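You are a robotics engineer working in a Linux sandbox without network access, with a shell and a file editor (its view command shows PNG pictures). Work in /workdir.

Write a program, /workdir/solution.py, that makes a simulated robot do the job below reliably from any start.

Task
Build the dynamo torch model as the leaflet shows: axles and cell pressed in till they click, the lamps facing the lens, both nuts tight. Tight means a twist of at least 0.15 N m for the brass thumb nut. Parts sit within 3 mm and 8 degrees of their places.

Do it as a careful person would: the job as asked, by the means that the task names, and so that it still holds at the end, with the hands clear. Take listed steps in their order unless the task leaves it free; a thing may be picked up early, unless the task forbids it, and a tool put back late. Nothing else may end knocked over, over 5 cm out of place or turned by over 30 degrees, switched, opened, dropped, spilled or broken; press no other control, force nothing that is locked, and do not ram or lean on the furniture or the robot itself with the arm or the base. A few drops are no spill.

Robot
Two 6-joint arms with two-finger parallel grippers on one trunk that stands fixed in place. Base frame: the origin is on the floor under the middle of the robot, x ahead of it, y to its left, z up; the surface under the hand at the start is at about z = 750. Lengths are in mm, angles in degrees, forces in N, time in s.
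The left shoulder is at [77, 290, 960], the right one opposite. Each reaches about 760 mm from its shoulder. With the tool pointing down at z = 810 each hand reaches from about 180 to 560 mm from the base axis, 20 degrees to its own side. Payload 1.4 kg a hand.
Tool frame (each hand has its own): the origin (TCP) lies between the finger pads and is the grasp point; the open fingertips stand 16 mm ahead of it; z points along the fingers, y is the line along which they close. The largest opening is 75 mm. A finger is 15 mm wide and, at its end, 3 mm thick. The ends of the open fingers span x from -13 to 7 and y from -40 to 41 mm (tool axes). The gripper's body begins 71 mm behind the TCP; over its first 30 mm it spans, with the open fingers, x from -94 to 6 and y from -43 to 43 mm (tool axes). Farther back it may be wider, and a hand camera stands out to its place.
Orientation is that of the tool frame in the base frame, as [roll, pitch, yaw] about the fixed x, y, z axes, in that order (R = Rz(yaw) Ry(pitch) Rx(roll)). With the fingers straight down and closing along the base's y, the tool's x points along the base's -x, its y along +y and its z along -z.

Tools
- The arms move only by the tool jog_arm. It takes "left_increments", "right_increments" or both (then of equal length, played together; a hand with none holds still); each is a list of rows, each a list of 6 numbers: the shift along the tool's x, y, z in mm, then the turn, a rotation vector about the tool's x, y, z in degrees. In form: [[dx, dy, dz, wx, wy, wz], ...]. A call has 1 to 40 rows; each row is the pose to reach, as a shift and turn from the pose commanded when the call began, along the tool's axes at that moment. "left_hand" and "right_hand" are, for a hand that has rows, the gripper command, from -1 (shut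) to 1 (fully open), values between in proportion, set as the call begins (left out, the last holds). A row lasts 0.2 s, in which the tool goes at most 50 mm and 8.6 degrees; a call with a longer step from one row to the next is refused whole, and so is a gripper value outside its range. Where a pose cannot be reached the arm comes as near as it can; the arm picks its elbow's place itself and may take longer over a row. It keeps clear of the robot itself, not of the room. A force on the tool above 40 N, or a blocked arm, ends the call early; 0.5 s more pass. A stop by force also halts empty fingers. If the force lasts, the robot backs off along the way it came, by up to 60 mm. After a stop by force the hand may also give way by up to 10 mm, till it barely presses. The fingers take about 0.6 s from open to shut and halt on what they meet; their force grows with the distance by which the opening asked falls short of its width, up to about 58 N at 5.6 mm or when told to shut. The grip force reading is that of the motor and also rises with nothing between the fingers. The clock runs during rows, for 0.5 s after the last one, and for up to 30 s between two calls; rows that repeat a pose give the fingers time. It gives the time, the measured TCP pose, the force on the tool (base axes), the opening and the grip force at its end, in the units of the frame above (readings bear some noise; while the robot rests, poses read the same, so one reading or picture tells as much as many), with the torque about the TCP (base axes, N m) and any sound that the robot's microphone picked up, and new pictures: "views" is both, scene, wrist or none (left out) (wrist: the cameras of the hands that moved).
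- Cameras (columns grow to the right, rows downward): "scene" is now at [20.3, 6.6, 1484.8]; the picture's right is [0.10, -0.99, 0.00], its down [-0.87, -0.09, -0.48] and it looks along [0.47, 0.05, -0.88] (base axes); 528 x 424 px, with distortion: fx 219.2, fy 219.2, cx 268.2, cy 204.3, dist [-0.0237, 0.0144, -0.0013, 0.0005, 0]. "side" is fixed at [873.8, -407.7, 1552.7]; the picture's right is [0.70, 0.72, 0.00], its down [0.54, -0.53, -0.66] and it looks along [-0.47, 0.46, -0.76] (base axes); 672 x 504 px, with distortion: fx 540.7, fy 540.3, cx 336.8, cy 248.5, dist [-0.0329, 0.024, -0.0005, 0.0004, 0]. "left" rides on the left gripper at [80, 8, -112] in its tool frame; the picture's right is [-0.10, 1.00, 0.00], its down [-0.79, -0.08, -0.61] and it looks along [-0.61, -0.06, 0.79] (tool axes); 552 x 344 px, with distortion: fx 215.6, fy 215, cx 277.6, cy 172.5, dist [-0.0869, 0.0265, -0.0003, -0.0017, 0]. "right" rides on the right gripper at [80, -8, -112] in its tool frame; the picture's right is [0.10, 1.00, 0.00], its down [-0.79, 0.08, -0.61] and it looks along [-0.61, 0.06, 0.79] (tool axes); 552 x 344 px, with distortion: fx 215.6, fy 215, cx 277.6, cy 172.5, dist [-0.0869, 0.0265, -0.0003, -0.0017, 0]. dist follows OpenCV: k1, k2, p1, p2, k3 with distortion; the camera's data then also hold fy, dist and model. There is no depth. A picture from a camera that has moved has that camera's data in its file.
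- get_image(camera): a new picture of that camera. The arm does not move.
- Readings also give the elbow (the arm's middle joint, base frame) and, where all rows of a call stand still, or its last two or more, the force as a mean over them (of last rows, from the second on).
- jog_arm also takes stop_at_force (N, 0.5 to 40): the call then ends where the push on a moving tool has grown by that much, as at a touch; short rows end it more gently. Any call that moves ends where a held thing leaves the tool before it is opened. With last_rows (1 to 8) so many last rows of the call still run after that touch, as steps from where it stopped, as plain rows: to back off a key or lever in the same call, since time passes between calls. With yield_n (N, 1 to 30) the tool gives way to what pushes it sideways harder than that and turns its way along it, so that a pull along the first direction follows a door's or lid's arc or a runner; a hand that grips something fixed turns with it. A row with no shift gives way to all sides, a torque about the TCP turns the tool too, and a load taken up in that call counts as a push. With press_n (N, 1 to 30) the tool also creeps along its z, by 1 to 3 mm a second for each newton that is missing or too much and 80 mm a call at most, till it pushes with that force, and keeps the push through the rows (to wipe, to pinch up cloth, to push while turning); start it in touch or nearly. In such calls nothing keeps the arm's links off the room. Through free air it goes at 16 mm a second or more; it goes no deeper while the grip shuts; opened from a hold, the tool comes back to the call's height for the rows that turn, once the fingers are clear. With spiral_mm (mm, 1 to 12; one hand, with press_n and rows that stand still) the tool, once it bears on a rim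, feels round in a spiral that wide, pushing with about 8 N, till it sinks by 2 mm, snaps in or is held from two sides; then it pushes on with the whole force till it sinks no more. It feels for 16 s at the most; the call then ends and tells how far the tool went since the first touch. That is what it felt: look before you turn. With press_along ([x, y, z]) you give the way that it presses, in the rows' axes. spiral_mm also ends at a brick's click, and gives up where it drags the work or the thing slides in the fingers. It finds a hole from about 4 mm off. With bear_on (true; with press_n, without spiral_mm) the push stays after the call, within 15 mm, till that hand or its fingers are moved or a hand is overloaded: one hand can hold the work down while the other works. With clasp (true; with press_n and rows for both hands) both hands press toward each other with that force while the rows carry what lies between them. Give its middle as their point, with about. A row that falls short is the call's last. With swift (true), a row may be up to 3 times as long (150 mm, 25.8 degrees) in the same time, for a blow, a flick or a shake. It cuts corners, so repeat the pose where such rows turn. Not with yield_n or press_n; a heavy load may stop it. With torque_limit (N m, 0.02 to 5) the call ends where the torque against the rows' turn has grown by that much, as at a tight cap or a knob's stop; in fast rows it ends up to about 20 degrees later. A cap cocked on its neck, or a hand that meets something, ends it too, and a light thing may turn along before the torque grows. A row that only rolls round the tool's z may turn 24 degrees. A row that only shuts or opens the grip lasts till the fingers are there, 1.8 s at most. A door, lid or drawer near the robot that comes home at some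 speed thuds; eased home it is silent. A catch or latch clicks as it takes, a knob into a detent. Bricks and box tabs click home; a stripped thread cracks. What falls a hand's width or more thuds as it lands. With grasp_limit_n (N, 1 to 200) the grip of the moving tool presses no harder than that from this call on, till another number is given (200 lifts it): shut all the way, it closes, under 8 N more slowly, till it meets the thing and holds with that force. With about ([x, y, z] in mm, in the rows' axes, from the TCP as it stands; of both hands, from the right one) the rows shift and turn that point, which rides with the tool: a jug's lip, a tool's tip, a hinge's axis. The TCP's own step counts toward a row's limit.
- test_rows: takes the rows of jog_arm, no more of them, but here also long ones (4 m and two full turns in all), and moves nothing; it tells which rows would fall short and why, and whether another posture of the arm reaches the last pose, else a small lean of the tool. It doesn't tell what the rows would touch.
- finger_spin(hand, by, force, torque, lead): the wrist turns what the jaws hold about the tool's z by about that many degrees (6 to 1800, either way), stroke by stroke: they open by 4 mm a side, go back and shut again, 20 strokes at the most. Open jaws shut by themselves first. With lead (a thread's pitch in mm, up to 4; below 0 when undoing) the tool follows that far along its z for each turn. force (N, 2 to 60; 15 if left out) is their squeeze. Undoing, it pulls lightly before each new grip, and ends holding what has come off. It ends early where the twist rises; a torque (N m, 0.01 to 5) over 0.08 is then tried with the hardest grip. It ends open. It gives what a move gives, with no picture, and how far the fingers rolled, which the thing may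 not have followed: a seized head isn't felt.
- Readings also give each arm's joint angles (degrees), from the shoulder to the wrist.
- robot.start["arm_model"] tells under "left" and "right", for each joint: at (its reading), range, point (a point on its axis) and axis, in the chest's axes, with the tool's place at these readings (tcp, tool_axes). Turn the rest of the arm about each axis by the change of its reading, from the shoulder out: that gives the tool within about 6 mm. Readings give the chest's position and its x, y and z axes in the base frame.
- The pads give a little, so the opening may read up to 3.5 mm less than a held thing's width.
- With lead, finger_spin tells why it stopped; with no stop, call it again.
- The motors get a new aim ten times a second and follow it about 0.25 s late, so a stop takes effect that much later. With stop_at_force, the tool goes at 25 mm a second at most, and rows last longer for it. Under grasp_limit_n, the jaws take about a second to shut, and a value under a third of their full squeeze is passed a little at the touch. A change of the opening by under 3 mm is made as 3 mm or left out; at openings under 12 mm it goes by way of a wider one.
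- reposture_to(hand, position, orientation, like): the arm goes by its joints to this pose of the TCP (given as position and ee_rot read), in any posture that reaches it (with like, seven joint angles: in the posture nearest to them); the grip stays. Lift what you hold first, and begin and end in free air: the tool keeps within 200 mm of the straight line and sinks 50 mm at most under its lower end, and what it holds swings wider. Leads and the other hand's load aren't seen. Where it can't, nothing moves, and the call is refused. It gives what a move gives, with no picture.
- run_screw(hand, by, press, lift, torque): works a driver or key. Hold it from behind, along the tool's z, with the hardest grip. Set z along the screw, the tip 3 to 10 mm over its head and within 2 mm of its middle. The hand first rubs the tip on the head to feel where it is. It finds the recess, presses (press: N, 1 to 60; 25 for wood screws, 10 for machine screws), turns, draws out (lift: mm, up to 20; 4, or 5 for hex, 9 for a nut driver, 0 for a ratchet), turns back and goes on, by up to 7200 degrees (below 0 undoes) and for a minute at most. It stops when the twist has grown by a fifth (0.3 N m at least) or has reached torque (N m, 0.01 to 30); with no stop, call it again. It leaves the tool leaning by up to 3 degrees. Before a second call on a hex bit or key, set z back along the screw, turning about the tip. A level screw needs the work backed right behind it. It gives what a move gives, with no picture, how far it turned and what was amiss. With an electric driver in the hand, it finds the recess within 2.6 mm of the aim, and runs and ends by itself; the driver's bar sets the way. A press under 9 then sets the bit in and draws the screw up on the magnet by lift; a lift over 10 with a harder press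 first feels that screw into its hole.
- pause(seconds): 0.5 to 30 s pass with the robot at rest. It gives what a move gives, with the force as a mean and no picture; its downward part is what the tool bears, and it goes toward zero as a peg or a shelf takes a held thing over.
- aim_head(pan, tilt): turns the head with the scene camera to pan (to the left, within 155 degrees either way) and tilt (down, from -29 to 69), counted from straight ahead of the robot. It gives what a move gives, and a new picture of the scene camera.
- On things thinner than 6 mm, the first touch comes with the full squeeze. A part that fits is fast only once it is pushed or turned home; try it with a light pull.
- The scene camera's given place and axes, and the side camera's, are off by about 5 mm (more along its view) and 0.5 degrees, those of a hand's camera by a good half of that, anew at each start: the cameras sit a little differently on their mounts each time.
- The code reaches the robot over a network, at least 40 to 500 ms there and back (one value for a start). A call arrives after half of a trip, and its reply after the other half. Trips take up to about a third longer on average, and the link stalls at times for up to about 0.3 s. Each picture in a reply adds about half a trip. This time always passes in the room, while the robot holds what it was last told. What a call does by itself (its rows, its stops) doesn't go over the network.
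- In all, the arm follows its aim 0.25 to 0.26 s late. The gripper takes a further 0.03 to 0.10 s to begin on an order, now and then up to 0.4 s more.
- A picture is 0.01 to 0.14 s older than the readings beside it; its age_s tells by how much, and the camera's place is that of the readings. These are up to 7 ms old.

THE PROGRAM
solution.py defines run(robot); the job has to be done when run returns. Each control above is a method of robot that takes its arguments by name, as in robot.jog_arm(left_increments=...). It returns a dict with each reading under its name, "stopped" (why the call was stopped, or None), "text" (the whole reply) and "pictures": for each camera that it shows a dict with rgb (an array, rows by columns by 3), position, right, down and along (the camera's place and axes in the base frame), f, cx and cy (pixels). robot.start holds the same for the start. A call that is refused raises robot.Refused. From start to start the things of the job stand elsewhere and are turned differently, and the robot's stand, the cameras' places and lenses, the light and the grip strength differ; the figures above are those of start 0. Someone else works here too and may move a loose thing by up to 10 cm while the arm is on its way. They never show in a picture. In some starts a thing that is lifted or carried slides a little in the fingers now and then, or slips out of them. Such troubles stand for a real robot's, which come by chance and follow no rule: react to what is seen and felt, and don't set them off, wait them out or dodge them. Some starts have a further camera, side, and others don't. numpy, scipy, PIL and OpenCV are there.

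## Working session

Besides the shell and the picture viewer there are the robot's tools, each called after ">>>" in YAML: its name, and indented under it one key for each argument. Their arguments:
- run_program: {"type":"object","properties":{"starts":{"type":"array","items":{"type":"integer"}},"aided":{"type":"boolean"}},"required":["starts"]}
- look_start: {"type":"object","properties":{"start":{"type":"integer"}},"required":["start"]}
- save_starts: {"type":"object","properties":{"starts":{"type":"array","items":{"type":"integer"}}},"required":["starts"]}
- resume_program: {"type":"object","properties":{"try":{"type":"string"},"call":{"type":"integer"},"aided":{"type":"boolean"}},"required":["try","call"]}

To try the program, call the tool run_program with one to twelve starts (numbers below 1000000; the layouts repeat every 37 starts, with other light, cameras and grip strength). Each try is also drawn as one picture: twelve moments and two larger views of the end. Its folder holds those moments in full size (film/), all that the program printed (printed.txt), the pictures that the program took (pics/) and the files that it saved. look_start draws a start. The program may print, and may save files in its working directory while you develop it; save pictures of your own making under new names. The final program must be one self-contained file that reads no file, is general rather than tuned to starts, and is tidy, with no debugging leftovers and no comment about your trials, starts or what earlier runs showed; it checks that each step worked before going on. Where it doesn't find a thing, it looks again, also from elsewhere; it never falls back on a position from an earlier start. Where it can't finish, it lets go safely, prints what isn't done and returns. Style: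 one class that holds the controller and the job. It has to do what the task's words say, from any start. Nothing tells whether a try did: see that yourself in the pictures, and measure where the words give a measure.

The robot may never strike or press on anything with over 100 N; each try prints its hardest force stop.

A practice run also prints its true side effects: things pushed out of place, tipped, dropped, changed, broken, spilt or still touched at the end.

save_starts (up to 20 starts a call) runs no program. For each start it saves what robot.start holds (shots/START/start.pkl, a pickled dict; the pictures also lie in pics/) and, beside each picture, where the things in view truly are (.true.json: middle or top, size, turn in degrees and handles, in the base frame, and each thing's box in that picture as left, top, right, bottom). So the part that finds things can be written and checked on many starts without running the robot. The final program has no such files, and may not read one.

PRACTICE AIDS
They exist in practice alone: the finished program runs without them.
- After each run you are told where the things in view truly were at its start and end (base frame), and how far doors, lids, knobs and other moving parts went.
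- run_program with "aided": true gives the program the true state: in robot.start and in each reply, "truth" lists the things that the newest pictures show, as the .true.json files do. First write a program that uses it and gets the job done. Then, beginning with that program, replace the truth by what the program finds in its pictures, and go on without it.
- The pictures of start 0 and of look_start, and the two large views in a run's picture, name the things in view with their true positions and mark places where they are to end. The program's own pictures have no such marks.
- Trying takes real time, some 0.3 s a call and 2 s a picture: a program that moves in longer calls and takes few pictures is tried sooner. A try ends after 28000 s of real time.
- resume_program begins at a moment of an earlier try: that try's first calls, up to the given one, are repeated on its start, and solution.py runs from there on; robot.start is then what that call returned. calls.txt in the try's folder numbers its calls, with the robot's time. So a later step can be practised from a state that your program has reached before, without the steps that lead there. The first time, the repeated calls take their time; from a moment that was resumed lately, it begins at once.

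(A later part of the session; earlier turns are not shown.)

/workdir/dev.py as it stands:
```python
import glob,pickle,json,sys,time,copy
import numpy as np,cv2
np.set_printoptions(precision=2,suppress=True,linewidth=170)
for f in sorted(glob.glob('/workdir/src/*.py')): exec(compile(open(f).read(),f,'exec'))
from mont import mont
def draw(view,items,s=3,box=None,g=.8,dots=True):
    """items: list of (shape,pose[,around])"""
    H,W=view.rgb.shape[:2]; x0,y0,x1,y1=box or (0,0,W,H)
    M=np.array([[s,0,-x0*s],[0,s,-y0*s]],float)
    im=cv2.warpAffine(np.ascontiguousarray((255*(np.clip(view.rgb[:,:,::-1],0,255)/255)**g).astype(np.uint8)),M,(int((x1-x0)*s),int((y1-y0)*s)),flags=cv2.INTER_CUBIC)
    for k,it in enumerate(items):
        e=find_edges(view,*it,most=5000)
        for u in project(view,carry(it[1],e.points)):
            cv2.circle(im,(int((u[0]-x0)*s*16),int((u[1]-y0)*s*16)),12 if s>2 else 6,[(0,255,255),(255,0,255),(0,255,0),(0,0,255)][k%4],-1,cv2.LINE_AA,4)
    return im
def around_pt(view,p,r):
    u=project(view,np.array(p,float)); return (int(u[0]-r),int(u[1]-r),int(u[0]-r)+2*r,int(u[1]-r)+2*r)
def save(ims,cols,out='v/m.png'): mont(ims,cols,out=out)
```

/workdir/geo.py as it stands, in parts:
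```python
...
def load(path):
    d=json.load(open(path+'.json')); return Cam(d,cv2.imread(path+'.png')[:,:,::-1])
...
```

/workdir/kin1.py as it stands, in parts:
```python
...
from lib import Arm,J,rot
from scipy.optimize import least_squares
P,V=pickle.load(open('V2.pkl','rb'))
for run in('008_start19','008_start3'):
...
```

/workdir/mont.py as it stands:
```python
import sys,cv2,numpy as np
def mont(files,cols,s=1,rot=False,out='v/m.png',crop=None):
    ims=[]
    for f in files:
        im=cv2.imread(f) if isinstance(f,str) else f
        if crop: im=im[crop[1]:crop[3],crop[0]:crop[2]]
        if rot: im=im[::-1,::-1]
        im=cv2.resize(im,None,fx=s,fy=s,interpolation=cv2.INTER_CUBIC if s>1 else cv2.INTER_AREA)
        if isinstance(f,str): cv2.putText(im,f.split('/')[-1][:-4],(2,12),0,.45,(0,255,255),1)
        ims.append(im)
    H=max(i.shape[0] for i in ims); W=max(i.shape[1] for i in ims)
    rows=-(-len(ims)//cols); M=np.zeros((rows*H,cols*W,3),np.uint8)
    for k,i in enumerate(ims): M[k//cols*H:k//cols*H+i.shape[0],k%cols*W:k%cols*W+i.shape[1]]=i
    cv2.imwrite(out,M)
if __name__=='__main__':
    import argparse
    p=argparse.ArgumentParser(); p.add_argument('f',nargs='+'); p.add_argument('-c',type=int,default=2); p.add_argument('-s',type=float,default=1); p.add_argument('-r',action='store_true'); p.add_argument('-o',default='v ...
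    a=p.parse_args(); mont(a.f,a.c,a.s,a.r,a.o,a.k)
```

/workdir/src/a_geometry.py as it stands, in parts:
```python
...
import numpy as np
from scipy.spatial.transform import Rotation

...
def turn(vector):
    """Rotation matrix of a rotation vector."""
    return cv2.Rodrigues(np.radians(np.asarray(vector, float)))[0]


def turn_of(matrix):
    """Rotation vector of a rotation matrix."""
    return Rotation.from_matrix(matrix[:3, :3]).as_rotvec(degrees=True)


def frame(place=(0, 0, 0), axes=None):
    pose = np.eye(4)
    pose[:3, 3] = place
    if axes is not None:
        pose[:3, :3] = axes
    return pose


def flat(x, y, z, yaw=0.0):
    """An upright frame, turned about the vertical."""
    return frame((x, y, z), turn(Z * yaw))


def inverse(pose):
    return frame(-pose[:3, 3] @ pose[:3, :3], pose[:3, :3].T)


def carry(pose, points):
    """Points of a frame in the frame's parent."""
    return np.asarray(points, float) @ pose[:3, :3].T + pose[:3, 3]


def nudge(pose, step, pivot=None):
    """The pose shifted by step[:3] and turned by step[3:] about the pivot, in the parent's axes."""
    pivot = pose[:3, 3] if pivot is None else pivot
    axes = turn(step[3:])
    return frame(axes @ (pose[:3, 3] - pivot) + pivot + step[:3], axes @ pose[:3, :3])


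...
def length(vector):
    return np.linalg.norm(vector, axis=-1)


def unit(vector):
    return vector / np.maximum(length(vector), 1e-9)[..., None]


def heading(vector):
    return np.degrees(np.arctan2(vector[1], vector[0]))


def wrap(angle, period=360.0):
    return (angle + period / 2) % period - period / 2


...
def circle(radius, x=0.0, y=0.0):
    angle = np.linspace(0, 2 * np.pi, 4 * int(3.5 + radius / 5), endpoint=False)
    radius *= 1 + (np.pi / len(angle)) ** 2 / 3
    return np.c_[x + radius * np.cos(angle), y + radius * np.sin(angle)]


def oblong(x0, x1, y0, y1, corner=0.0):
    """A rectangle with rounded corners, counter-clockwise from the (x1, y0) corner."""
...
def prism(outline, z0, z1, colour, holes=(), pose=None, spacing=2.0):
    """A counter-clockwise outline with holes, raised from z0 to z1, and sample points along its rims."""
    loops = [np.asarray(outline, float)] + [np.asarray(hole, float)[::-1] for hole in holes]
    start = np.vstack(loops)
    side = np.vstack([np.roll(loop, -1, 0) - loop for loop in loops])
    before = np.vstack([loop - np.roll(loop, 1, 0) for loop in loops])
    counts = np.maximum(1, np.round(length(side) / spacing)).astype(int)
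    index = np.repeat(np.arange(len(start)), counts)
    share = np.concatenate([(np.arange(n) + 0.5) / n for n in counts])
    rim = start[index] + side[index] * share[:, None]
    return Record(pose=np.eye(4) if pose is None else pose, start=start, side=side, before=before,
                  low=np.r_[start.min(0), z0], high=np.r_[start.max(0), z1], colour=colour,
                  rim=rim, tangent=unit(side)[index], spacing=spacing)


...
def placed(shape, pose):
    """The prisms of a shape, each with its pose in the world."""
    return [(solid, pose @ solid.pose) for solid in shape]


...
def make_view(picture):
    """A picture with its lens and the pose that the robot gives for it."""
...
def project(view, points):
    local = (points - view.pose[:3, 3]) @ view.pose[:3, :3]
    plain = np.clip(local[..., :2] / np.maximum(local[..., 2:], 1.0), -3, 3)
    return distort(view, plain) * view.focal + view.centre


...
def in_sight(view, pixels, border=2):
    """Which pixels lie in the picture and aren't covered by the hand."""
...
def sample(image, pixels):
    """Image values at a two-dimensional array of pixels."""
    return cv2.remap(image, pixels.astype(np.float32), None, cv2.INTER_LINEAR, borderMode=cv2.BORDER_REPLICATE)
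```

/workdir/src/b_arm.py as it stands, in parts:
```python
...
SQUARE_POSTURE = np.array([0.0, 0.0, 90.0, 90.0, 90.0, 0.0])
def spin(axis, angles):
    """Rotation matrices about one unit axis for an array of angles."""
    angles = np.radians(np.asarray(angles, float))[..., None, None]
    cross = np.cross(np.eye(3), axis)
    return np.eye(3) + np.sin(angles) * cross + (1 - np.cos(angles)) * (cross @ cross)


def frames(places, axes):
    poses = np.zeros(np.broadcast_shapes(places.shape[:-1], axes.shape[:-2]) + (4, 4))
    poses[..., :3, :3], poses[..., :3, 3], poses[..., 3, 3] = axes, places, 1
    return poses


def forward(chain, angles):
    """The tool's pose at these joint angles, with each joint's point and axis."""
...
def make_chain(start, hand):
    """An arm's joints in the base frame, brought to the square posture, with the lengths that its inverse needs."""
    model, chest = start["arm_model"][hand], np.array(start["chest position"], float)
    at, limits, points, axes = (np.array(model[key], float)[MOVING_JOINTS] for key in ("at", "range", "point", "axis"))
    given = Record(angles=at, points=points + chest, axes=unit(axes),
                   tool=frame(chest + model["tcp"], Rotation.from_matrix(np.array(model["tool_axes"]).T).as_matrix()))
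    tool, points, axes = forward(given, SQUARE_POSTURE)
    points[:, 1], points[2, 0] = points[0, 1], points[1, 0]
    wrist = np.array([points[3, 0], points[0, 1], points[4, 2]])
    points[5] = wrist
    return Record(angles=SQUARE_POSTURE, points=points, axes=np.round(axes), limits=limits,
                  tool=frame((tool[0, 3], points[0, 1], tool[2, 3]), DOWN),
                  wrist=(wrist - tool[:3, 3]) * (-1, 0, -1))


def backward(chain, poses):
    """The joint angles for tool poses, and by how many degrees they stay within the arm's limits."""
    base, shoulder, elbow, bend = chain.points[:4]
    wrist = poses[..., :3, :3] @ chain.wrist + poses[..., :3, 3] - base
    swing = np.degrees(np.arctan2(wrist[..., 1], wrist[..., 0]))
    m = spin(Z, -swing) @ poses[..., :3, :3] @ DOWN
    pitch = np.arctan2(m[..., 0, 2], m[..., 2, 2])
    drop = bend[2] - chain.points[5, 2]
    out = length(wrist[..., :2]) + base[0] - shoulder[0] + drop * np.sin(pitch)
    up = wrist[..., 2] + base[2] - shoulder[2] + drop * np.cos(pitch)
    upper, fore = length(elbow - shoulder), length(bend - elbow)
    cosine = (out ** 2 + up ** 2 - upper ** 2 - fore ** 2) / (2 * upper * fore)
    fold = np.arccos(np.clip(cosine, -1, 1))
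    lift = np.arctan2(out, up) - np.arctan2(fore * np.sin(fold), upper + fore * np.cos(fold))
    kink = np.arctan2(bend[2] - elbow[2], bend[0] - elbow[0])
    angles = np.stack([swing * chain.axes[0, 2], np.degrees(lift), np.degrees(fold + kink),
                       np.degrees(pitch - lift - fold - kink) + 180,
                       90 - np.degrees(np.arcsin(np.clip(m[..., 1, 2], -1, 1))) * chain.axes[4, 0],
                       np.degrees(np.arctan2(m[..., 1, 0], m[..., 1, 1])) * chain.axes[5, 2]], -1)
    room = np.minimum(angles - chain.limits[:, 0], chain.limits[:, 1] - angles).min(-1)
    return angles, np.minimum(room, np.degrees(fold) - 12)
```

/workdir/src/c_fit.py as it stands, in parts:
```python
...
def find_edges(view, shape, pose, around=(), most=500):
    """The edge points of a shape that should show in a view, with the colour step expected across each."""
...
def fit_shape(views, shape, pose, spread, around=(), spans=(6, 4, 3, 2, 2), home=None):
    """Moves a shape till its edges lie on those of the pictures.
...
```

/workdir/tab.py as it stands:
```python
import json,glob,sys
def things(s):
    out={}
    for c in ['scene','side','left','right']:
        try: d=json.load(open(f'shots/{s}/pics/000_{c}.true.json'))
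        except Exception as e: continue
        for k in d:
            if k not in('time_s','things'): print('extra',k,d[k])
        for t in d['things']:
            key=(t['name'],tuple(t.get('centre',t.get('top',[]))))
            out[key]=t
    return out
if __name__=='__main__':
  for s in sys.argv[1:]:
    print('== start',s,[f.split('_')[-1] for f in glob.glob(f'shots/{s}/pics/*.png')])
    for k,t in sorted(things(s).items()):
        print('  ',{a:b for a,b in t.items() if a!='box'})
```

View /workdir/v/m.png

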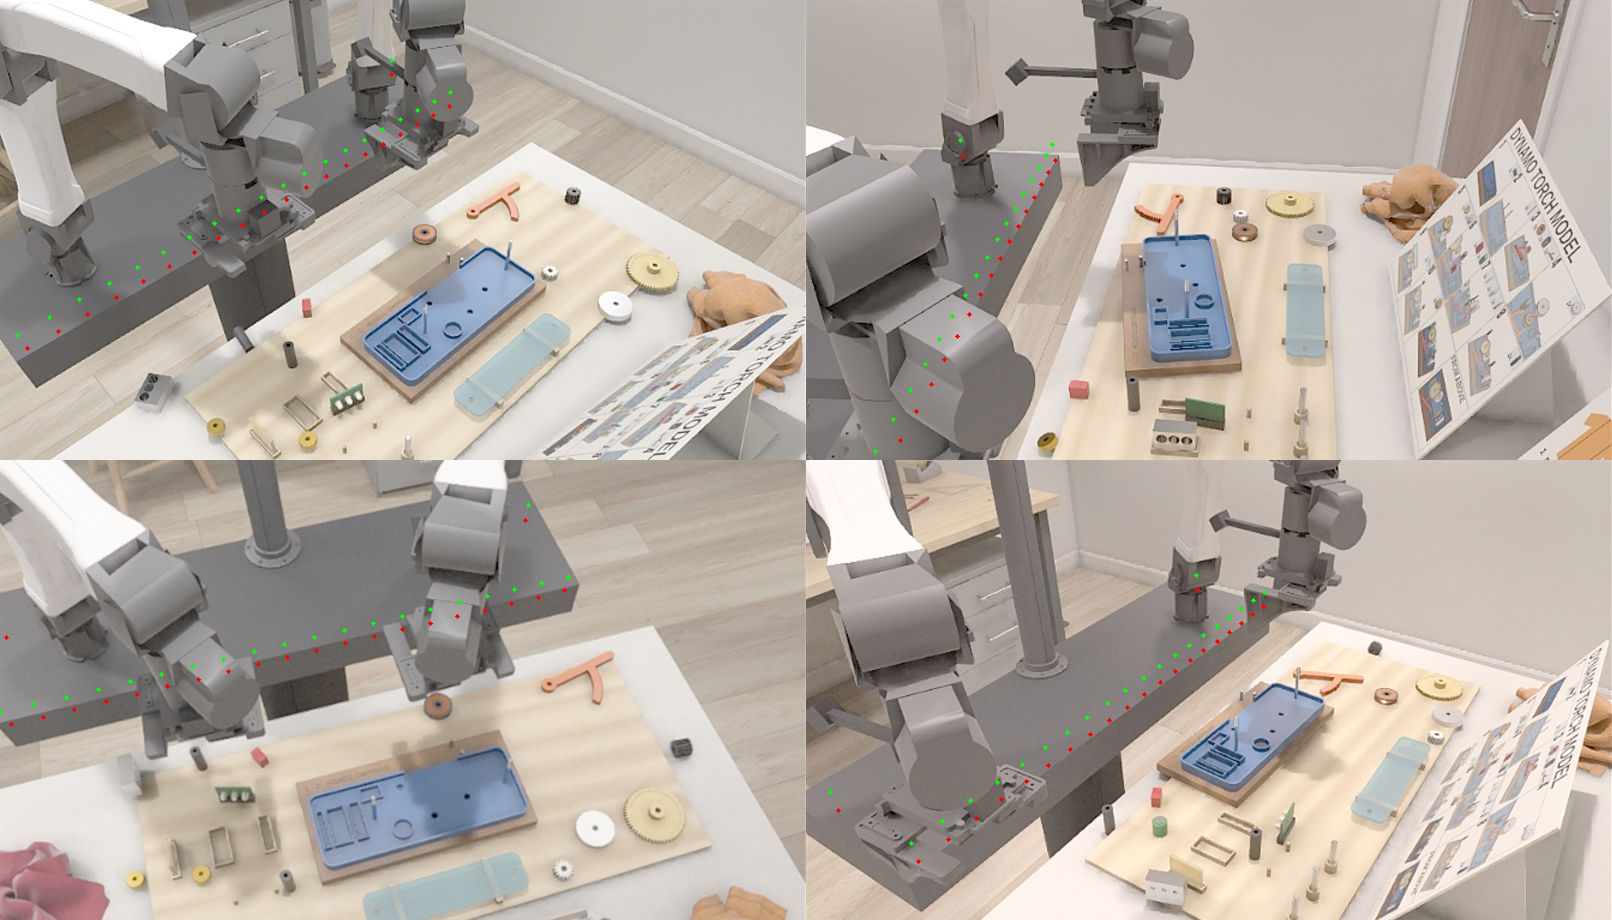

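```bash
cd /workdir && cat > t8.py <<'EOF'
from dev import *
xs=np.arange(140,200,2.); zs=np.arange(790,900,2.); S={c:np.zeros((len(xs),len(zs))) for c in('side','scene')}
ys=np.linspace(-380,380,40); Yw=np.arange(380,460,2.); SY=np.zeros(len(Yw))
for s in range(37):
    st=pickle.load(open(f'shots/{s}/start.pkl','rb'))
    for c in S:
        v=make_view(st['pictures'][c]); g=np.log(v.rgb.mean(2)+10)
        P=np.stack(np.broadcast_arrays(xs[:,None,None],ys[None,None],zs[None,:,None]),-1).reshape(-1,len(ys),3)
        u=project(v,P); t=unit(project(v,P+Y)-u); n=t[...,::-1]*(1,-1)
        d=np.abs(sample(g,u+n)-sample(g,u-n))*in_sight(v,u)
        S[c]+=np.minimum(d,.3).mean(1).reshape(len(xs),-1)
im=[cv2.resize((255*(m-m.min())/np.ptp(m)).astype(np.uint8),None,fx=8,fy=8,interpolation=0) for m in (S['side'],S['scene'],S['side']+S['scene'])]
save([cv2.applyColorMap(i,2) for i in im],3)
m=S['side']+S['scene']; i,j=np.unravel_index(m.argmax(),m.shape); print(xs[i],zs[j])
EOF
python3 t8.py
```

```text
178.0 818.0
```

View /workdir/v/m.png

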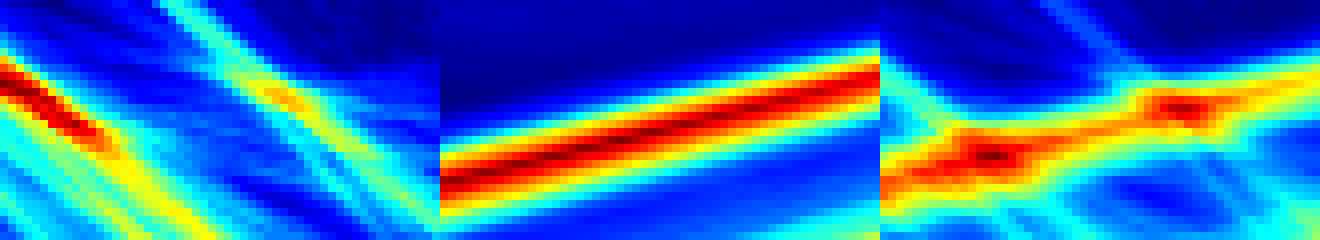

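```bash
cd /workdir
python3 - <<'EOF'
s=open('src/b_arm.py').read()
s=s.replace('''    points[5] = wrist
    return Record(angles=SQUARE_POSTURE, points=points, axes=np.round(axes), limits=limits,''','''    points[5] = wrist
    limits[2, 0] = heading((points[3] - points[2])[::2]) + 10
    return Record(angles=SQUARE_POSTURE, points=points, axes=np.round(axes), limits=limits,''')
s=s.replace('''"""The joint angles for tool poses, and by how many degrees they stay within the arm's limits."""''','''"""The joint angles for tool poses; a pose out of reach gives angles beyond the limits."""''')
s=s[:s.index("    angles = np.stack([swing")]+'''    return np.stack([swing * chain.axes[0, 2], np.degrees(lift), np.degrees(fold + kink),
                     np.degrees(pitch - lift - fold - kink) + 180,
                     90 - np.degrees(np.arcsin(np.clip(m[..., 1, 2], -1, 1))) * chain.axes[4, 0],
                     np.degrees(np.arctan2(m[..., 1, 0], m[..., 1, 1])) * chain.axes[5, 2]], -1)


# An arm's errors: its joints' zeros, their give under the arm's weight, the camera's mount and the arm's foot.
ZEROS, GIVE, MOUNT, FOOT = (slice(k, k + 6) for k in range(0, 24, 6))
ERROR_SPREAD = np.array([3, 3, 3, 3, 3, 3, .01, .1, .15, .4, .4, .01, 3, 3, 3, .3, .3, .3, 10, 10, 5, .4, .4, 1.0])
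LINK_MASSES = np.array([0.8, 1.0, 0.4, 0.8])
LINKS_CARRIED = np.arange(6)[:, None] <= np.array([1, 2, 3, 5])


def sag(chain, errors, angles):
    """By how much the links' angles differ from the motors'."""
    tool, points, axes = forward(chain, angles)
    middles = np.stack([points[..., 1:3, :].mean(-2), points[..., 2:4, :].mean(-2), points[..., 4, :],
                        tool[..., :3, :] @ (-30, 0, -80, 1)], -2)
    moment = ((middles[..., None, :, :] - points[..., None, :]) * (LINKS_CARRIED * LINK_MASSES)[..., None]).sum(-2)
    return errors[ZEROS] + errors[GIVE] * (np.cross(moment, -0.00981 * Z) * axes).sum(-1)


def foot_of(errors):
    return nudge(np.eye(4), errors[FOOT], np.array([350.0, 0.0, 780.0]))


def true_tool(chain, errors, angles):
    """Where the tool truly is at these motor angles."""
    return foot_of(errors) @ forward(chain, angles + sag(chain, errors, angles))[0]


def motor_angles(chain, errors, poses):
    """The motor angles that truly bring the tool to the poses."""
    links = backward(chain, inverse(foot_of(errors)) @ poses)
    return links - sag(chain, errors, links)


def joint_room(chain, errors, poses):
    """By how many degrees the poses stay within the joints' limits."""
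    links = backward(chain, inverse(foot_of(errors)) @ poses)
    low, high = np.minimum(links, links - errors[ZEROS]), np.maximum(links, links - errors[ZEROS])
    return np.minimum(low - chain.limits[:, 0], chain.limits[:, 1] - high).min(-1)


def sighting_misses(chain, errors, mount, sightings, landmark):
    """How far each sighting of a landmark puts it from its place."""
    angles, seen = np.array([s.angles for s in sightings]), np.array([s.seen for s in sightings])
    implied = true_tool(chain, errors, angles) @ nudge(mount, errors[MOUNT]) @ seen
    return np.c_[implied[:, :3, 3] - landmark[:3, 3], turn_of(implied[:, :3, :3] @ landmark[:3, :3].T)]


def fit_errors(chain, errors, mount, sightings, landmark):
    """The arm's errors that best explain its camera's sightings of one landmark."""
    def residuals(scaled):
        misses = sighting_misses(chain, scaled * ERROR_SPREAD, mount, sightings, landmark)
        misses = misses.ravel() / np.tile([0.6, 0.6, 0.6, 0.15, 0.15, 0.15], len(misses))
        return np.r_[misses / (1 + (misses / 3) ** 2) ** 0.25, scaled]

    return least_squares(residuals, errors / ERROR_SPREAD, max_nfev=25).x * ERROR_SPREAD
'''
open('src/b_arm.py','w').write(s)
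s=open('src/a_geometry.py').read()
s=s.replace("from scipy.spatial.transform","from scipy.optimize import least_squares\nfrom scipy.spatial.transform")
s=s.replace("Rotation.from_matrix(matrix[:3, :3]).as_rotvec","Rotation.from_matrix(matrix[..., :3, :3]).as_rotvec")
open('src/a_geometry.py','w').write(s)
EOF
cat > src/d_models.py <<'EOF'


# ---------------------------------------------------------------- the things of the job (mm)

TABLE_TOP, BOARD_TOP = 750.0, 760.0
METAL = (np.nan, np.nan, np.nan)
COLOURS = dict(table=(200, 200, 200), board=(215, 195, 155), brown=(150, 110, 85), blue=(65, 110, 175), steel=METAL,
               orange=(225, 115, 65), black=(55, 55, 58), white=(225, 225, 225), copper=(175, 100, 55),
               grey=(80, 80, 84), yellow=(195, 170, 90), red=(190, 50, 45), green=(55, 135, 70),
               amber=(205, 188, 120), glass=(125, 165, 170), brass=(190, 145, 45), hand=(45, 45, 47))

# The case's frame: x toward the lens, y away from the lever's side, z up from what it stands on.
FLOOR = 23.6
HOLE_A, HOLE_B, HOLE_LEVER = (-70.3, 17.1), (-18.0, 31.7), (15.2, -24.0)
STUDS, CELL_RING = ((-128.8, 12.4), (62.35, 12.4)), (30.2, 40.4)


def disc(radius, z0, z1, colour, bore=0.0, at=(0.0, 0.0)):
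    return prism(circle(radius, *at), z0, z1, colour, [circle(bore, *at)] if bore else [])


def block(x0, x1, y0, y1, z0, z1, colour, wall=0.0, spacing=2.0):
    hollow = [oblong(x0 + wall, x1 - wall, y0 + wall, y1 - wall)] if wall else []
    return prism(oblong(x0, x1, y0, y1), z0, z1, colour, hollow, spacing=spacing)


def case_shape():
    outer, inner = oblong(-145.8, 145.8, -42.9, 67.7, 14.1), oblong(-142.7, 142.7, -39.8, 64.6, 10.9)
    rim = np.vstack([[4.2, -42.9], outer, [-75.6, -42.9], [-75.6, -39.8], inner[::-1], [4.2, -39.8]])
    holes = [circle(4.3, *at) for at in (HOLE_A, HOLE_B, HOLE_LEVER)]
    return [block(-155, 155, -78, 78, 0, FLOOR - 8, "brown", spacing=3),
            prism(outer, FLOOR - 8, FLOOR, "blue", holes, spacing=3),
            prism(rim, FLOOR, FLOOR + 8.6, "blue", spacing=3),
            block(42.5, 74.2, -34.8, -13.4, FLOOR, FLOOR + 8.1, "blue", 2.6, 3),
            *(block(x0, x1, -16.1, 40.8, FLOOR, FLOOR + 10.9, "blue", 2.6, 3)
              for x0, x1 in ((77.0, 94.0), (99.1, 126.0), (128.3, 140.0))),
            disc(14.7, FLOOR, FLOOR + 7.7, "blue", 11.8, CELL_RING),
            *(disc(2.9, FLOOR, FLOOR + 64, "steel", at=at) for at in STUDS),
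            *(disc(2.7, FLOOR - 8, FLOOR + 10.8, "steel", at=at) for at in ((-85.4, -47.7), (-82.8, -70.7)))]


CASE = case_shape()

# The board's frame lies on its top, with the axes of the robot's base when it stands square.
CUPS = ((132, -215), (132, -270), (132, -325))
BOARD = [block(-160, 175, -375, 375, -10, 0, "board", spacing=6),
         *(disc(7.5, 0, 16, "board", 4.8, at) for at in CUPS),
         *(disc(2.5, 0, 10, "board", at=(67, y)) for y in (-215, -270)),
         *(block(-46.5, 10.5, y - half, y + half, 0, 10, "board", 2.5)
           for y, half in ((-214, 8.5), (-275, 13.5), (-340, 6))),
         *(block(105, 169, y - 4, y + 4, 0, 14, "board") for y in (-60, 60))]
CLUTTER = [block(55, 300, -680, -425, -10, 30, "board"), block(-120, 80, -660, -425, -10, 70, "red"),
           block(235, 420, 255, 460, -10, 70, "orange"), block(280, 600, -900, 900, -10, 500, "white")]
STAND = block(-200, 166, -435, 435, 0, 866, "black", spacing=50)
EOF
cat > src/f_space.py <<'EOF'


# ---------------------------------------------------------------- the hand and the room that it needs

FINGERTIP = 16.0
FINGER_FACE = np.array([(7, 16), (-6, 16), (-25, -3), (-54, -33), (-95, -49), (-95, -70), (7, -70)], float)
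MAP_CORNER, MAP_SIZE = np.array([0.0, -800.0]), (900, 1600)
TIGHT, ROOMY = (1.5, 3, 8, 38), (4, 8, 16, 48)


def finger_points(face, opening):
    """Points on the inner and outer sides of both fingers, over (x, z) points of a finger's face."""
    thick = np.clip(0.168 * (7 - face[:, 0]) + 0.36 * (FINGERTIP - face[:, 1]) - 2.5, 3, 28)
    return np.array([np.c_[face[:, 0], side * (opening / 2 + out * thick), face[:, 1]]
                     for side in (-1, 1) for out in (0, 1)])


def face_samples(spacing, z0, z1):
    """Points that cover a band of a finger's face."""
    points = []
    for z in np.linspace(z0, z1, int(np.ceil((z1 - z0) / spacing)) + 1):
        far = np.interp(z, FINGER_FACE[5:0:-1, 1], FINGER_FACE[5:0:-1, 0])
        points += [(x, z) for x in np.linspace(far, 7, int(np.ceil((7 - far) / spacing)) + 1)]
    return np.array(points)


def box_points(*spans, spacing):
    """Points that cover the surface of a box."""
    axes = [np.linspace(low, high, int(np.ceil((high - low) / spacing)) + 1) for low, high in spans]
    points = np.stack(np.meshgrid(*axes), -1).reshape(-1, 3)
    return points[(points[:, :, None] == np.array(spans)).any((1, 2))]


TIP_SAMPLES, FINGER_SAMPLES = face_samples(6.5, -4, FINGERTIP), face_samples(11, -49, -10)
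BODY_POINTS = np.vstack([box_points((-94, 6), (-43, 43), (-101, -71), spacing=30),
                         box_points((68, 92), (-20, 20), (-124, -100), spacing=24),
                         np.linspace((60, 0, -120), (0, 0, -140), 5)])


def hand_points(opening, load=()):
    """Points of the hand in the tool's frame, grouped by the margin that they need: tips, fingers and load, body."""
    return [finger_points(TIP_SAMPLES, opening).reshape(-1, 3),
            np.vstack([finger_points(FINGER_SAMPLES, opening).reshape(-1, 3), np.reshape(load, (-1, 3))]),
            np.vstack([BODY_POINTS, finger_points(FINGER_FACE[-2:], opening).reshape(-1, 3)])]


def hand_mask(view, tool, opening):
    """The pixels of a wrist picture that the hand covers."""
    mask = np.zeros(view.rgb.shape[:2], np.uint8)
    fingers = finger_points(np.delete(FINGER_FACE, 4, 0) * (1, 1), opening).reshape(2, -1, 3)
    palm = box_points((-94, 10), (-50, 50), (-80, -62), spacing=15)
    for points in (*fingers, palm):
        cv2.fillConvexPoly(mask, cv2.convexHull(np.round(project(view, carry(tool, points))).astype(np.int32)), 1)
    return cv2.dilate(mask, np.ones((5, 5), np.uint8)) > 0


def corners_of(solid, pose):
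    return carry(pose, np.vstack([np.c_[solid.start, np.full(len(solid.start), z)]
                                  for z in (solid.low[2], solid.high[2])]))


def height_map(solids):
    """The height of what stands on each square millimetre, in tenths of a millimetre."""
    heights = np.full(MAP_SIZE[::-1], 10 * TABLE_TOP, np.int16)
    for corners, solid, pose in sorted(((corners_of(*s), *s) for s in solids), key=lambda item: item[0][:, 2].max()):
        flat_points = np.round((corners[:, :2] - MAP_CORNER) * 8).astype(np.int32)
        if abs(pose[2, 2]) > 0.99:
            loops = np.split(flat_points[:len(solid.start)], solid.breaks)
        else:
            loops = [cv2.convexHull(flat_points)]
        cv2.fillPoly(heights, loops, int(10 * corners[:, 2].max()), shift=3)
    return {0: heights}


def height_at(maps, points, margin=0):
    """The greatest height within a margin of each point."""
    if margin not in maps:
        size = 2 * int(margin) + 1
        brush = cv2.getStructuringElement(cv2.MORPH_ELLIPSE if margin < 20 else cv2.MORPH_RECT, (size, size))
        maps[margin] = cv2.dilate(maps[0], brush)
    u = np.clip((points[..., 0] - (MAP_CORNER[0] - 0.5)).astype(np.int32), 0, MAP_SIZE[0] - 1)
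    v = np.clip((points[..., 1] - (MAP_CORNER[1] - 0.5)).astype(np.int32), 0, MAP_SIZE[1] - 1)
    return maps[margin][v, u] * np.float32(0.1)


def clearance(maps, chain, poses, groups, margins):
    """How far the hand and wrist stay above everything at each pose, less their margins."""
    least = np.full(len(poses), np.inf)
    joints = forward(chain, backward(chain, poses))[1]
    wrist = np.stack([joints[:, 3], joints[:, 5], joints[:, 5] + 1.5 * (joints[:, 4] - joints[:, 5]),
                      poses[:, :3] @ (-44, 0, -120, 1)], 1)
    for group, margin, lift in zip(groups, margins, TIGHT):
        alive = np.flatnonzero(least > -10)
        for batch in np.array_split(alive, 1 + len(alive) // 1500):
            local = np.c_[group, np.ones(len(group))].astype(np.float32)
            points = local @ poses[batch, :3].transpose(0, 2, 1).astype(np.float32)
            least[batch] = np.minimum(least[batch], (points[..., 2] - height_at(maps, points, margin)).min(1) - lift)
    return np.minimum(least, (wrist[..., 2] - height_at(maps, wrist, margins[3])).min(1) - TIGHT[3])
EOF
python3 - <<'EOF'
s=open('/workdir/src/a_geometry.py').read()
s=s.replace("rim=rim, tangent=unit(side)[index], spacing=spacing)","rim=rim, tangent=unit(side)[index], spacing=spacing,\n                  breaks=np.cumsum([len(loop) for loop in loops])[:-1])")
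open('/workdir/src/a_geometry.py','w').write(s)
EOF
cat > t9.py <<'EOF'
from dev import *
from lib import rot
ims=[]
for h in('left','right'):
    v=pickle.load(open(f'mean_{h}.pkl','rb')); m=hand_mask(v,np.eye(4),75); im=draw(v,[],1.3,None,g=.55)
    c,_=cv2.findContours(m.astype(np.uint8),cv2.RETR_LIST,cv2.CHAIN_APPROX_NONE); cv2.polylines(im,[(x*1.3).astype(np.int32) for x in c],True,(0,255,255)); ims.append(im)
save(ims,2); print([len(g) for g in hand_points(20)])
EOF
python3 t9.py
```

```text
[100, 152, 65]
```

View /workdir/v/m.png

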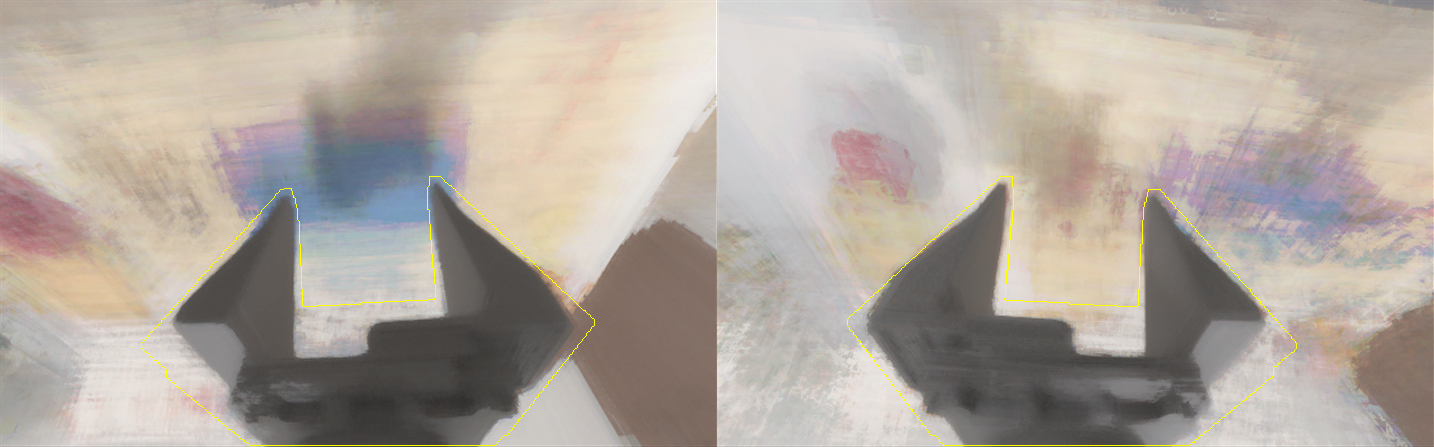

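```bash
cd /workdir && cat > src/e_find.py <<'EOF'


# ---------------------------------------------------------------- finding things

def make_grid(middle, reach, cell):
    """Points of a level grid round a middle, as rows along x and columns along y."""
    x, y = (m + np.arange(-r, r + cell / 2, cell) for m, r in zip(middle[:2], reach))
    return np.stack(np.broadcast_arrays(x[:, None], y[None], 0.0), -1)


def scan(views, shape, pose, offsets, around=(), most=60):
    """How well a shape's edges would match the pictures at each offset from a pose (0 to 1)."""
    total, weight = np.zeros(len(offsets)), 1e-6
    for view in views:
        edges = find_edges(view, shape, pose, around, most)
        if len(edges.points) < 4:
            continue
        points = carry(pose, edges.points)
        run = project(view, points + edges.tangents @ pose[:3, :3].T) - project(view, points)
        across, pixels = 1.5 * unit(run)[:, ::-1] * (1, -1), project(view, points + offsets[:, None])
        ahead, behind = sample(view.rgb, pixels + across), sample(view.rgb, pixels - across)
        step = np.where(edges.unknown, 0.7 * length(ahead - behind), ((ahead - behind) * edges.step).sum(-1))
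        contrast = np.clip(step / (length(ahead + behind) / 2 + 60) / 0.2, -0.5, 1)
        total += (contrast * in_sight(view, pixels)) @ edges.weight
        weight += edges.weight.sum()
    return total / weight


def find_case(views, around, spread):
    """The best fit of the case anywhere in the pictures, found by its blue tray."""
    grid = make_grid((420, 80), (360, 600), 6) + Z * (BOARD_TOP + FLOOR)
    blue = np.zeros(grid.shape[:2], np.float32)
    for view in views:
        pixels = project(view, grid)
        red, _, bluish = np.moveaxis(sample(view.rgb, pixels), -1, 0)
        blue += in_sight(view, pixels) * np.where(bluish > 1.45 * red + 6, 1, -0.5)
    window, guesses = make_grid((0, 0), (180, 180), 6), []
    for yaw in np.arange(0, 180, 4.0):
        inside = (np.abs(window @ turn(Z * yaw))[..., :2] < (146, 56)).all(-1)
        score = cv2.filter2D(blue, -1, inside.astype(np.float32), borderType=cv2.BORDER_CONSTANT)
        score = cv2.blur(score, (3, 3))
        guesses.append((score.max(), yaw, *grid.reshape(-1, 3)[score.argmax(), :2]))
    _, yaw, x, y = max(guesses)
    poses = [flat(x, y, BOARD_TOP, yaw + half) @ frame((0, -12.4, 0)) for half in (0, 180)]
    return max((fit_shape(views, CASE, pose, spread, around, (14, 10, 8, 6, 4, 3, 2, 2)) for pose in poses),
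               key=lambda fit: fit.share)


def find_board(view, case):
    """The best fit of the board that lies under the case."""
    offsets, around, guesses = make_grid((0, 0), (130, 220), 6).reshape(-1, 3), placed(CASE, case), []
    for yaw in np.arange(-12, 13, 2.0):
        pose = flat(*case[:2, 3], BOARD_TOP, yaw)
        score = scan([view], BOARD[:1], pose, offsets, most=100)
        guesses.append((score.max(), frame(offsets[score.argmax()]) @ pose))
    pose = max(guesses, key=lambda guess: guess[0])[1]
    return fit_shape([view], BOARD, pose, (8, 8, 0.01, 0.01, 0.01, 2), around, (4, 3, 2, 2))
EOF
cat > src/h_robot.py <<'EOF'


# ---------------------------------------------------------------- the controller and the job

HANDS = ("left", "right")
ON_LEVEL = (10, 10, 0.01, 0.01, 0.01, 3)


class Setback(Exception):
    """A step did not work out; it may be tried again."""


class TorchBuilder:
    """Calibrates both arms on the case, finds the parts and fits them in the leaflet's order."""

    def __init__(self, robot):
        self.robot, self.reply = robot, robot.start
        self.arms = {hand: self.make_arm(hand) for hand in HANDS}
        self.case = self.board = self.maps = None
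        self.parts, self.views = [], []

    def make_arm(self, hand):
        read = self.read(hand)
        return Record(chain=make_chain(self.robot.start, hand), errors=np.zeros(len(ERROR_SPREAD)), aim=read,
                      mount=inverse(read) @ make_view(self.robot.start["pictures"][hand]).pose,
                      side=1 if hand == "left" else -1, doubt=45.0, part=None)

    # ------------------------------------------------------------ readings

    def read(self, hand):
        axes = Rotation.from_euler("xyz", self.reply[hand + "_ee_rot"], degrees=True).as_matrix()
        return frame(self.reply[hand + "_position"], axes)

    def angles(self, hand):
        return backward(self.arms[hand].chain, self.read(hand))

    def tool(self, hand):
        """The tool's true pose."""
        arm = self.arms[hand]
        return true_tool(arm.chain, arm.errors, self.angles(hand))

    def opening(self, hand):
        return self.reply[hand + "_gripper_width"]

    def look(self, hand):
        """A new picture of a wrist camera, with its true pose."""
        arm = self.arms[hand]
        self.reply = {**self.reply, **self.robot.get_image(camera=hand)}
        view, tool = make_view(self.reply["pictures"][hand]), self.tool(hand)
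        view.pose, view.hand, view.tool = tool @ nudge(arm.mount, arm.errors[MOUNT]), hand, tool
        view.angles, view.opening = self.angles(hand), self.opening(hand)
        view.hidden = hand_mask(view, tool, view.opening)
        return view

    # ------------------------------------------------------------ the room

    def solids(self, without=None):
        """All that is known to be on the table."""
        found = placed(BOARD, self.board) + placed(CASE, self.case)
        for part in self.parts:
            if part is not without and part.pose is not None and part.hand is None:
                found += placed(part.kind.shape, part.pose)
        return found

    def map_room(self, without=None):
        self.maps = height_map(self.solids(without) + placed(CLUTTER, self.board) + placed([STAND], np.eye(4)))

    # ------------------------------------------------------------ moving

    def send(self, hand, aims, **options):
        """One call that commands the read poses in turn."""
        arm = self.arms[hand]
        steps = inverse(arm.aim) @ np.array(aims)
        rows = np.c_[steps[:, :3, 3], turn_of(steps)]
        self.reply = self.robot.jog_arm(**{hand + "_increments": rows.round(3).tolist()}, **options)
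        arm.aim = self.read(hand) if self.reply["stopped"] else aims[-1]

    def follow(self, hand, path, stride=30.0):
        """Moves through a dense path of motor angles, in rows of even length."""
        arm = self.arms[hand]
        poses = forward(arm.chain, np.vstack([backward(arm.chain, arm.aim), path]))[0]
        turns = length(turn_of(poses[1:, :3, :3] @ poses[:-1, :3, :3].transpose(0, 2, 1)))
        far = np.cumsum(np.maximum(length(np.diff(poses[:, :3, 3], axis=0)) / stride, turns / 6.5))
        marks = np.linspace(0, far[-1], int(far[-1]) + 2)[1:]
        every = np.vstack([backward(arm.chain, arm.aim), path])
        rows = np.stack([np.interp(marks, np.r_[0, far], column) for column in every.T], 1)
        aims = list(forward(arm.chain, rows)[0])
        for first in range(0, len(aims), 24):
            self.send(hand, aims[first:first + 24] + aims[-1:] * (first + 24 >= len(aims)))
            if self.reply["stopped"]:
                raise Setback(f"the {hand} arm was stopped: {self.reply['stopped']}")

    def load_points(self, hand):
        part = self.arms[hand].part
        return () if part is None else carry(part.grip, part.kind.points)

    def route(self, hand, start, goal, opening):
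        """A path of true poses that rises just enough to clear everything, or None."""
        arm = self.arms[hand]
        groups = hand_points(opening, self.load_points(hand))
        shares = np.linspace(0, 1, 8)[:, None]
        best = None
        for first in (0, 15, 30, 50, 75, 100, 130, 170):
            for last in (0, 15, 30, 50, 75, 100, 130, 170):
                if best is not None and first + last >= best[0]:
                    break
                up = frames(start[:3, 3] + shares * first * Z, start[:3, :3])
                down = frames(goal[:3, 3] + shares[::-1] * last * Z, goal[:3, :3])
                if joint_room(arm.chain, arm.errors, np.array([up[-1], down[0]])).min() < 0:
                    continue
                ends = motor_angles(arm.chain, arm.errors, np.array([up[-1], down[0]]))
                count = 2 + int(np.abs(ends[1] - ends[0]).max() / 1.5)
                across = true_tool(arm.chain, arm.errors, np.linspace(*ends, count))
                if clearance(self.maps, arm.chain, across, groups, ROOMY).min() > 6 + arm.doubt:
                    best = first + last, np.vstack([up, across, down])
        return None if best is None else best[1]

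    def travel(self, hand, goal):
        """Goes to a true pose, over everything on the table."""
        arm, start, opening = self.arms[hand], self.tool(hand), self.opening(hand)
        path = self.route(hand, start, goal, opening)
        if path is None:
            middle = frame((330, 230 * arm.side, 980), DOWN)
            legs = self.route(hand, start, middle, opening), self.route(hand, middle, goal, opening)
            if any(leg is None for leg in legs):
                raise Setback(f"no free way for the {hand} arm")
            path = np.vstack(legs)
        self.follow(hand, motor_angles(arm.chain, arm.errors, path))

    def settle(self, hand, goal, within=0.7, tries=5):
        """Corrects the soft arm's aim till the tool rests at a true pose."""
        arm = self.arms[hand]
        wanted = motor_angles(arm.chain, arm.errors, goal)
        for _ in range(tries):
            miss = gap(goal, self.tool(hand))
            if length(miss[:3]) < within and length(miss[3:]) < within:
                return
            aim = backward(arm.chain, arm.aim) + np.clip(wanted - self.angles(hand), -2, 2)
            self.send(hand, [forward(arm.chain, aim)[0]])

    def park_pose(self, hand):
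        side = self.arms[hand].side
        return frame((290, 500 * side, 1000), turn(Z * 40 * side) @ DOWN)

    def viewpoints(self, hand, target, distance):
        """Free and reachable tool poses from which the wrist camera sees a point ahead of the fingers."""
        arm = self.arms[hand]
        yaw, pitch, roll, slant = (values.ravel() for values in np.meshgrid(
            np.arange(-120, 121, 15), np.arange(-25, 51, 12.5), (-30, -15, 0, 15, 30), (11, 21)))
        axes = spin(Z, yaw + heading(target - arm.chain.points[0])) @ spin(Y, -pitch) @ spin(X, roll) @ DOWN
        poses = frames(target - (axes @ (arm.mount[:3, 3] + distance * spin(Y, -slant) @ Z)[..., None])[..., 0], axes)
        poses = poses[joint_room(arm.chain, arm.errors, poses) > 5]
        groups = hand_points(self.opening(hand), self.load_points(hand))
        return poses[clearance(self.maps, arm.chain, poses, groups, ROOMY) > 8 + arm.doubt]

    # ------------------------------------------------------------ getting to know the scene

    def overview(self):
        """Parks the arms and finds the case and the board with the head camera."""
        for hand, arm in self.arms.items():
            self.follow(hand, np.linspace(self.angles(hand), backward(arm.chain, self.park_pose(hand)), 40))
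        for pan, tilt in ((10, 62), (25, 55), (-10, 55)):
            view = make_view(self.robot.aim_head(pan=pan, tilt=tilt)["pictures"]["scene"])
            case = find_case([view], (), ON_LEVEL)
            board = find_board(view, case.pose)
            self.note("overview", view=view, case=case, board=board)
            if min(case.share, board.share) > 0.25:
                self.case, self.board = case.pose, board.pose
                return self.map_room()
        raise Setback("the case was not found")

    def calibrate(self, hand):
        """Learns an arm's errors from pictures of the case, taken in postures that differ as much as they can."""
        arm, sightings, visited = self.arms[hand], [], []
        for number in range(14):
            target = carry(self.case, ((0, -70, 70)[number % 3], 10, FLOOR))
            poses = self.viewpoints(hand, target, (310, 270, 230)[min(number // 3, 2)])
            eyes = unit(poses[:, :3] @ arm.mount[:, 3] - target)
            poses = poses[eyes[:, 2] > (0.85 if number < 2 else 0.65)]
            angles = motor_angles(arm.chain, arm.errors, poses)
            if visited:
                novelty = length((angles[:, None] - visited) * (1.5, 1.5, 1.5, 1, 1.3, 0.5)).min(1)
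                merit = np.minimum(novelty, 25 + 10 * number) - 0.05 * length(angles - visited[-1])
            else:
                merit = -poses[:, 2, 2]
            self.travel(hand, poses[merit.argmax()])
            visited.append(self.angles(hand))
            view, around, spread = self.look(hand), placed(BOARD[:1], self.board), (15, 15, 15, 4, 4, 4)
            fit = fit_shape([view], CASE, self.case, spread, around, (10, 8, 6, 4, 3, 2, 2))
            if fit.share < 0.6:
                fit = max(fit, find_case([view], around, spread), key=lambda f: f.share)
            self.note("calibrate", view=view, fit=fit)
            if fit.share > 0.5:
                sightings.append(Record(angles=view.angles, seen=inverse(view.pose) @ fit.pose, view=view))
                arm.errors = fit_errors(arm.chain, arm.errors, arm.mount, sightings, self.case)
                arm.doubt = max(0, 40 - 8 * len(sightings))
        for sighting in sightings:
            sighting.view.pose = self.case @ inverse(sighting.seen)
            self.views.append(sighting.view)
        self.note("calibrated", hand=hand, sightings=sightings)

    def look_at(self, hand, target, distance, earlier=()):
        """A picture of a point, from a direction that adds to the earlier pictures."""
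        arm = self.arms[hand]
        poses = self.viewpoints(hand, target, distance)
        if not len(poses):
            return None
        eyes = unit(poses[:, :3] @ arm.mount[:, 3] - target)
        moves = np.abs(motor_angles(arm.chain, arm.errors, poses) - self.angles(hand)).max(1)
        merit = -0.5 * np.abs(np.degrees(np.arccos(eyes[:, 2])) - 30) - 0.1 * moves
        if earlier:
            known = unit(np.array([view.pose[:3, 3] for view in earlier]) - target)
            merit += np.minimum(np.degrees(np.arccos(np.clip(eyes @ known.T, -1, 1))).min(1), 45)
        self.travel(hand, poses[merit.argmax()])
        return self.look(hand)

    def survey(self, hand):
        """Pictures of the half of the board that is on a hand's side, and of the table round it."""
        side = self.arms[hand].side
        for x, y in ((-140, 110), (-130, 340), (10, 360), (140, 330), (150, 120)):
            target, pair = carry(self.board, (x, y * side, 0)), []
            for _ in range(2):
                view = self.look_at(hand, target, 250, pair) or self.look_at(hand, target, 310, pair)
                pair += [view] * (view is not None)
            self.views += pair

    def note(self, what, **facts):
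        pass
EOF
cat > devrun.py <<'EOF'
"""dev harness: runs src/*.py with logging"""
import glob,pickle,time,os,sys,traceback
import numpy as np,cv2
cv2.setNumThreads(1)
np.set_printoptions(precision=2,suppress=True,linewidth=170)
for f in sorted(glob.glob('/workdir/src/*.py')): exec(compile(open(f).read(),f,'exec'))
def slim(v):
    d=dict(vars(v)); d['rgb']=np.clip(d['rgb'],0,255).astype(np.uint8); d['hidden']=None if d['hidden'] is None else np.packbits(d['hidden'],axis=1); return d
def fat(d):
    v=Record(**d); v.rgb=v.rgb.astype(np.float32); v.hidden=None if v.hidden is None else np.unpackbits(v.hidden,axis=1)[:,:v.rgb.shape[1]]>0; return v
EOF
cat > solution.py <<'EOF'
import os; os.environ['OPENBLAS_NUM_THREADS']='1'
exec(open('/workdir/devrun.py').read())
class Dev(TorchBuilder):
    def note(s,what,**f):
        if what=='overview': print('overview',f['case'].share,f['board'].share,f['case'].pose[:3,3],f['board'].pose[:3,3]); s.scene=f['view']
        if what=='calibrate': s.sh=getattr(s,'sh',[])+[round(f['fit'].share,2)]
        if what=='calibrated':
            a=s.arms[f['hand']]; m=sighting_misses(a.chain,a.errors,a.mount,f['sightings'],s.case); print(f['hand'],np.array(s.sh),'rms',m.std(0)); s.sh=[]
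def run(robot):
    b=Dev(robot); t=time.time()
    b.overview()
    for h in HANDS:
        b.calibrate(h); b.survey(h); b.travel(h,b.park_pose(h))
    pickle.dump(dict(views=[slim(v) for v in b.views],scene=slim(b.scene),case=b.case,board=b.board,arms=b.arms),open('survey.pkl','wb'))
    print('wall',round(time.time()-t),'cpu',round(time.process_time()))
EOF
cat > t10.py <<'EOF'
exec(open('/workdir/devrun.py').read())
from tab import things
for s in range(0,37):
    st=pickle.load(open(f'shots/{s}/start.pkl','rb')); v=make_view(st['pictures']['scene']); t=time.time()
    c=find_case([v],(),ON_LEVEL); b=find_board(v,c.pose); T=things(s); tc=[t for k,t in T.items() if 'case' in k[0]][0]; lens=[k[1] for k in T if k[0]=='model lens'][0]
    print(s,'%.2f %.2f'%(c.share,b.share),(c.pose[:2,3]-tc['centre'][:2]).round(),round(wrap(heading(c.pose[:,0])-tc['yaw'])),(b.pose[:2,3]-[lens[0]+18,lens[1]+340]).round(),round(heading(b.pose[:,0])),end=' | ' if s%3<2 else '\n')
print(time.time()-t)
EOF
python3 t10.py
```

```text
0 0.76 0.49 [-1.  1.] 0 [-3.  2.] 0 | 1 0.74 0.15 [9. 8.] -1 [  87. -210.] -3 | 2 0.87 0.15 [6. 4.] 0 [128.   5.] 1
3 0.76 0.15 [10.  6.] 0 [  90. -207.] -2 | 4 0.37 0.25 [  7. -90.] 0 [-47.  78.] 0 | 5 0.67 0.35 [4. 2.] 0 [  3. -45.] -1
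6 0.84 0.19 [ 0. -1.] 0 [42.  1.] -2 | 7 0.75 0.13 [1. 0.] 0 [ 127. -216.] -1 | 8 0.72 0.40 [-0.  7.] 0 [-3.  1.] 0
9 0.77 0.16 [ 0. -0.] 0 [ 123. -213.] 1 | 10 0.81 0.18 [ 0. -1.] 0 [  83. -228.] -2 | 11 0.74 0.29 [-10.   4.] 0 [-62. -40.] 0
12 0.76 0.52 [1. 9.] 0 [-2. 10.] 1 | 13 0.78 0.24 [0. 2.] 0 [ -41. -215.] 1 | 14 0.74 0.22 [6. 4.] 0 [-48. -28.] 0
15 0.85 0.16 [-5. 11.] 0 [  78. -216.] -3 | 16 0.81 0.52 [ 7. -0.] 0 [5. 1.] 0 | 17 0.79 0.31 [2. 2.] 0 [-56.   9.] 0
18 0.84 0.30 [-4.  9.] 0 [-63. -23.] 0 | 19 0.51 0.33 [  4. -18.] 0 [  0. -20.] 0 | 20 0.69 0.58 [5. 6.] 0 [2. 8.] 0
21 0.72 0.22 [13.  9.] 0 [  2. 138.] -2 | 22 0.74 0.58 [5. 5.] 0 [1. 5.] 1 | 23 0.84 0.55 [14.  1.] 0 [ 9. -0.] 0
24 0.87 0.28 [0. 0.] 0 [-60.   8.] 0 | 25 0.75 0.19 [6. 5.] 0 [ 129. -205.] 0 | 26 0.69 0.12 [7. 2.] 0 [ 130. -175.] 0
27 0.60 0.52 [4. 6.] 0 [0. 5.] 0 | 28 0.66 0.27 [ 8. -1.] 0 [-50.  -3.] 0 | 29 0.80 0.10 [8. 2.] 0 [  92. -208.] -1
30 0.73 0.10 [-1. -2.] 0 [  79. -161.] -1 | 31 0.67 0.54 [ 1. -0.] 0 [-3. -3.] 0 | 32 0.66 0.22 [12.  2.] 0 [-42. -27.] 0
33 0.83 0.14 [6. 3.] 0 [  87. -217.] -3 | 34 0.68 0.58 [-5.  5.] 0 [-9.  6.] 0 | 35 0.87 0.60 [7. 0.] 0 [3. 1.] 0
36 0.81 0.56 [ 8. -7.] 0 [ 5. -8.] 0 | 1.694089412689209
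```

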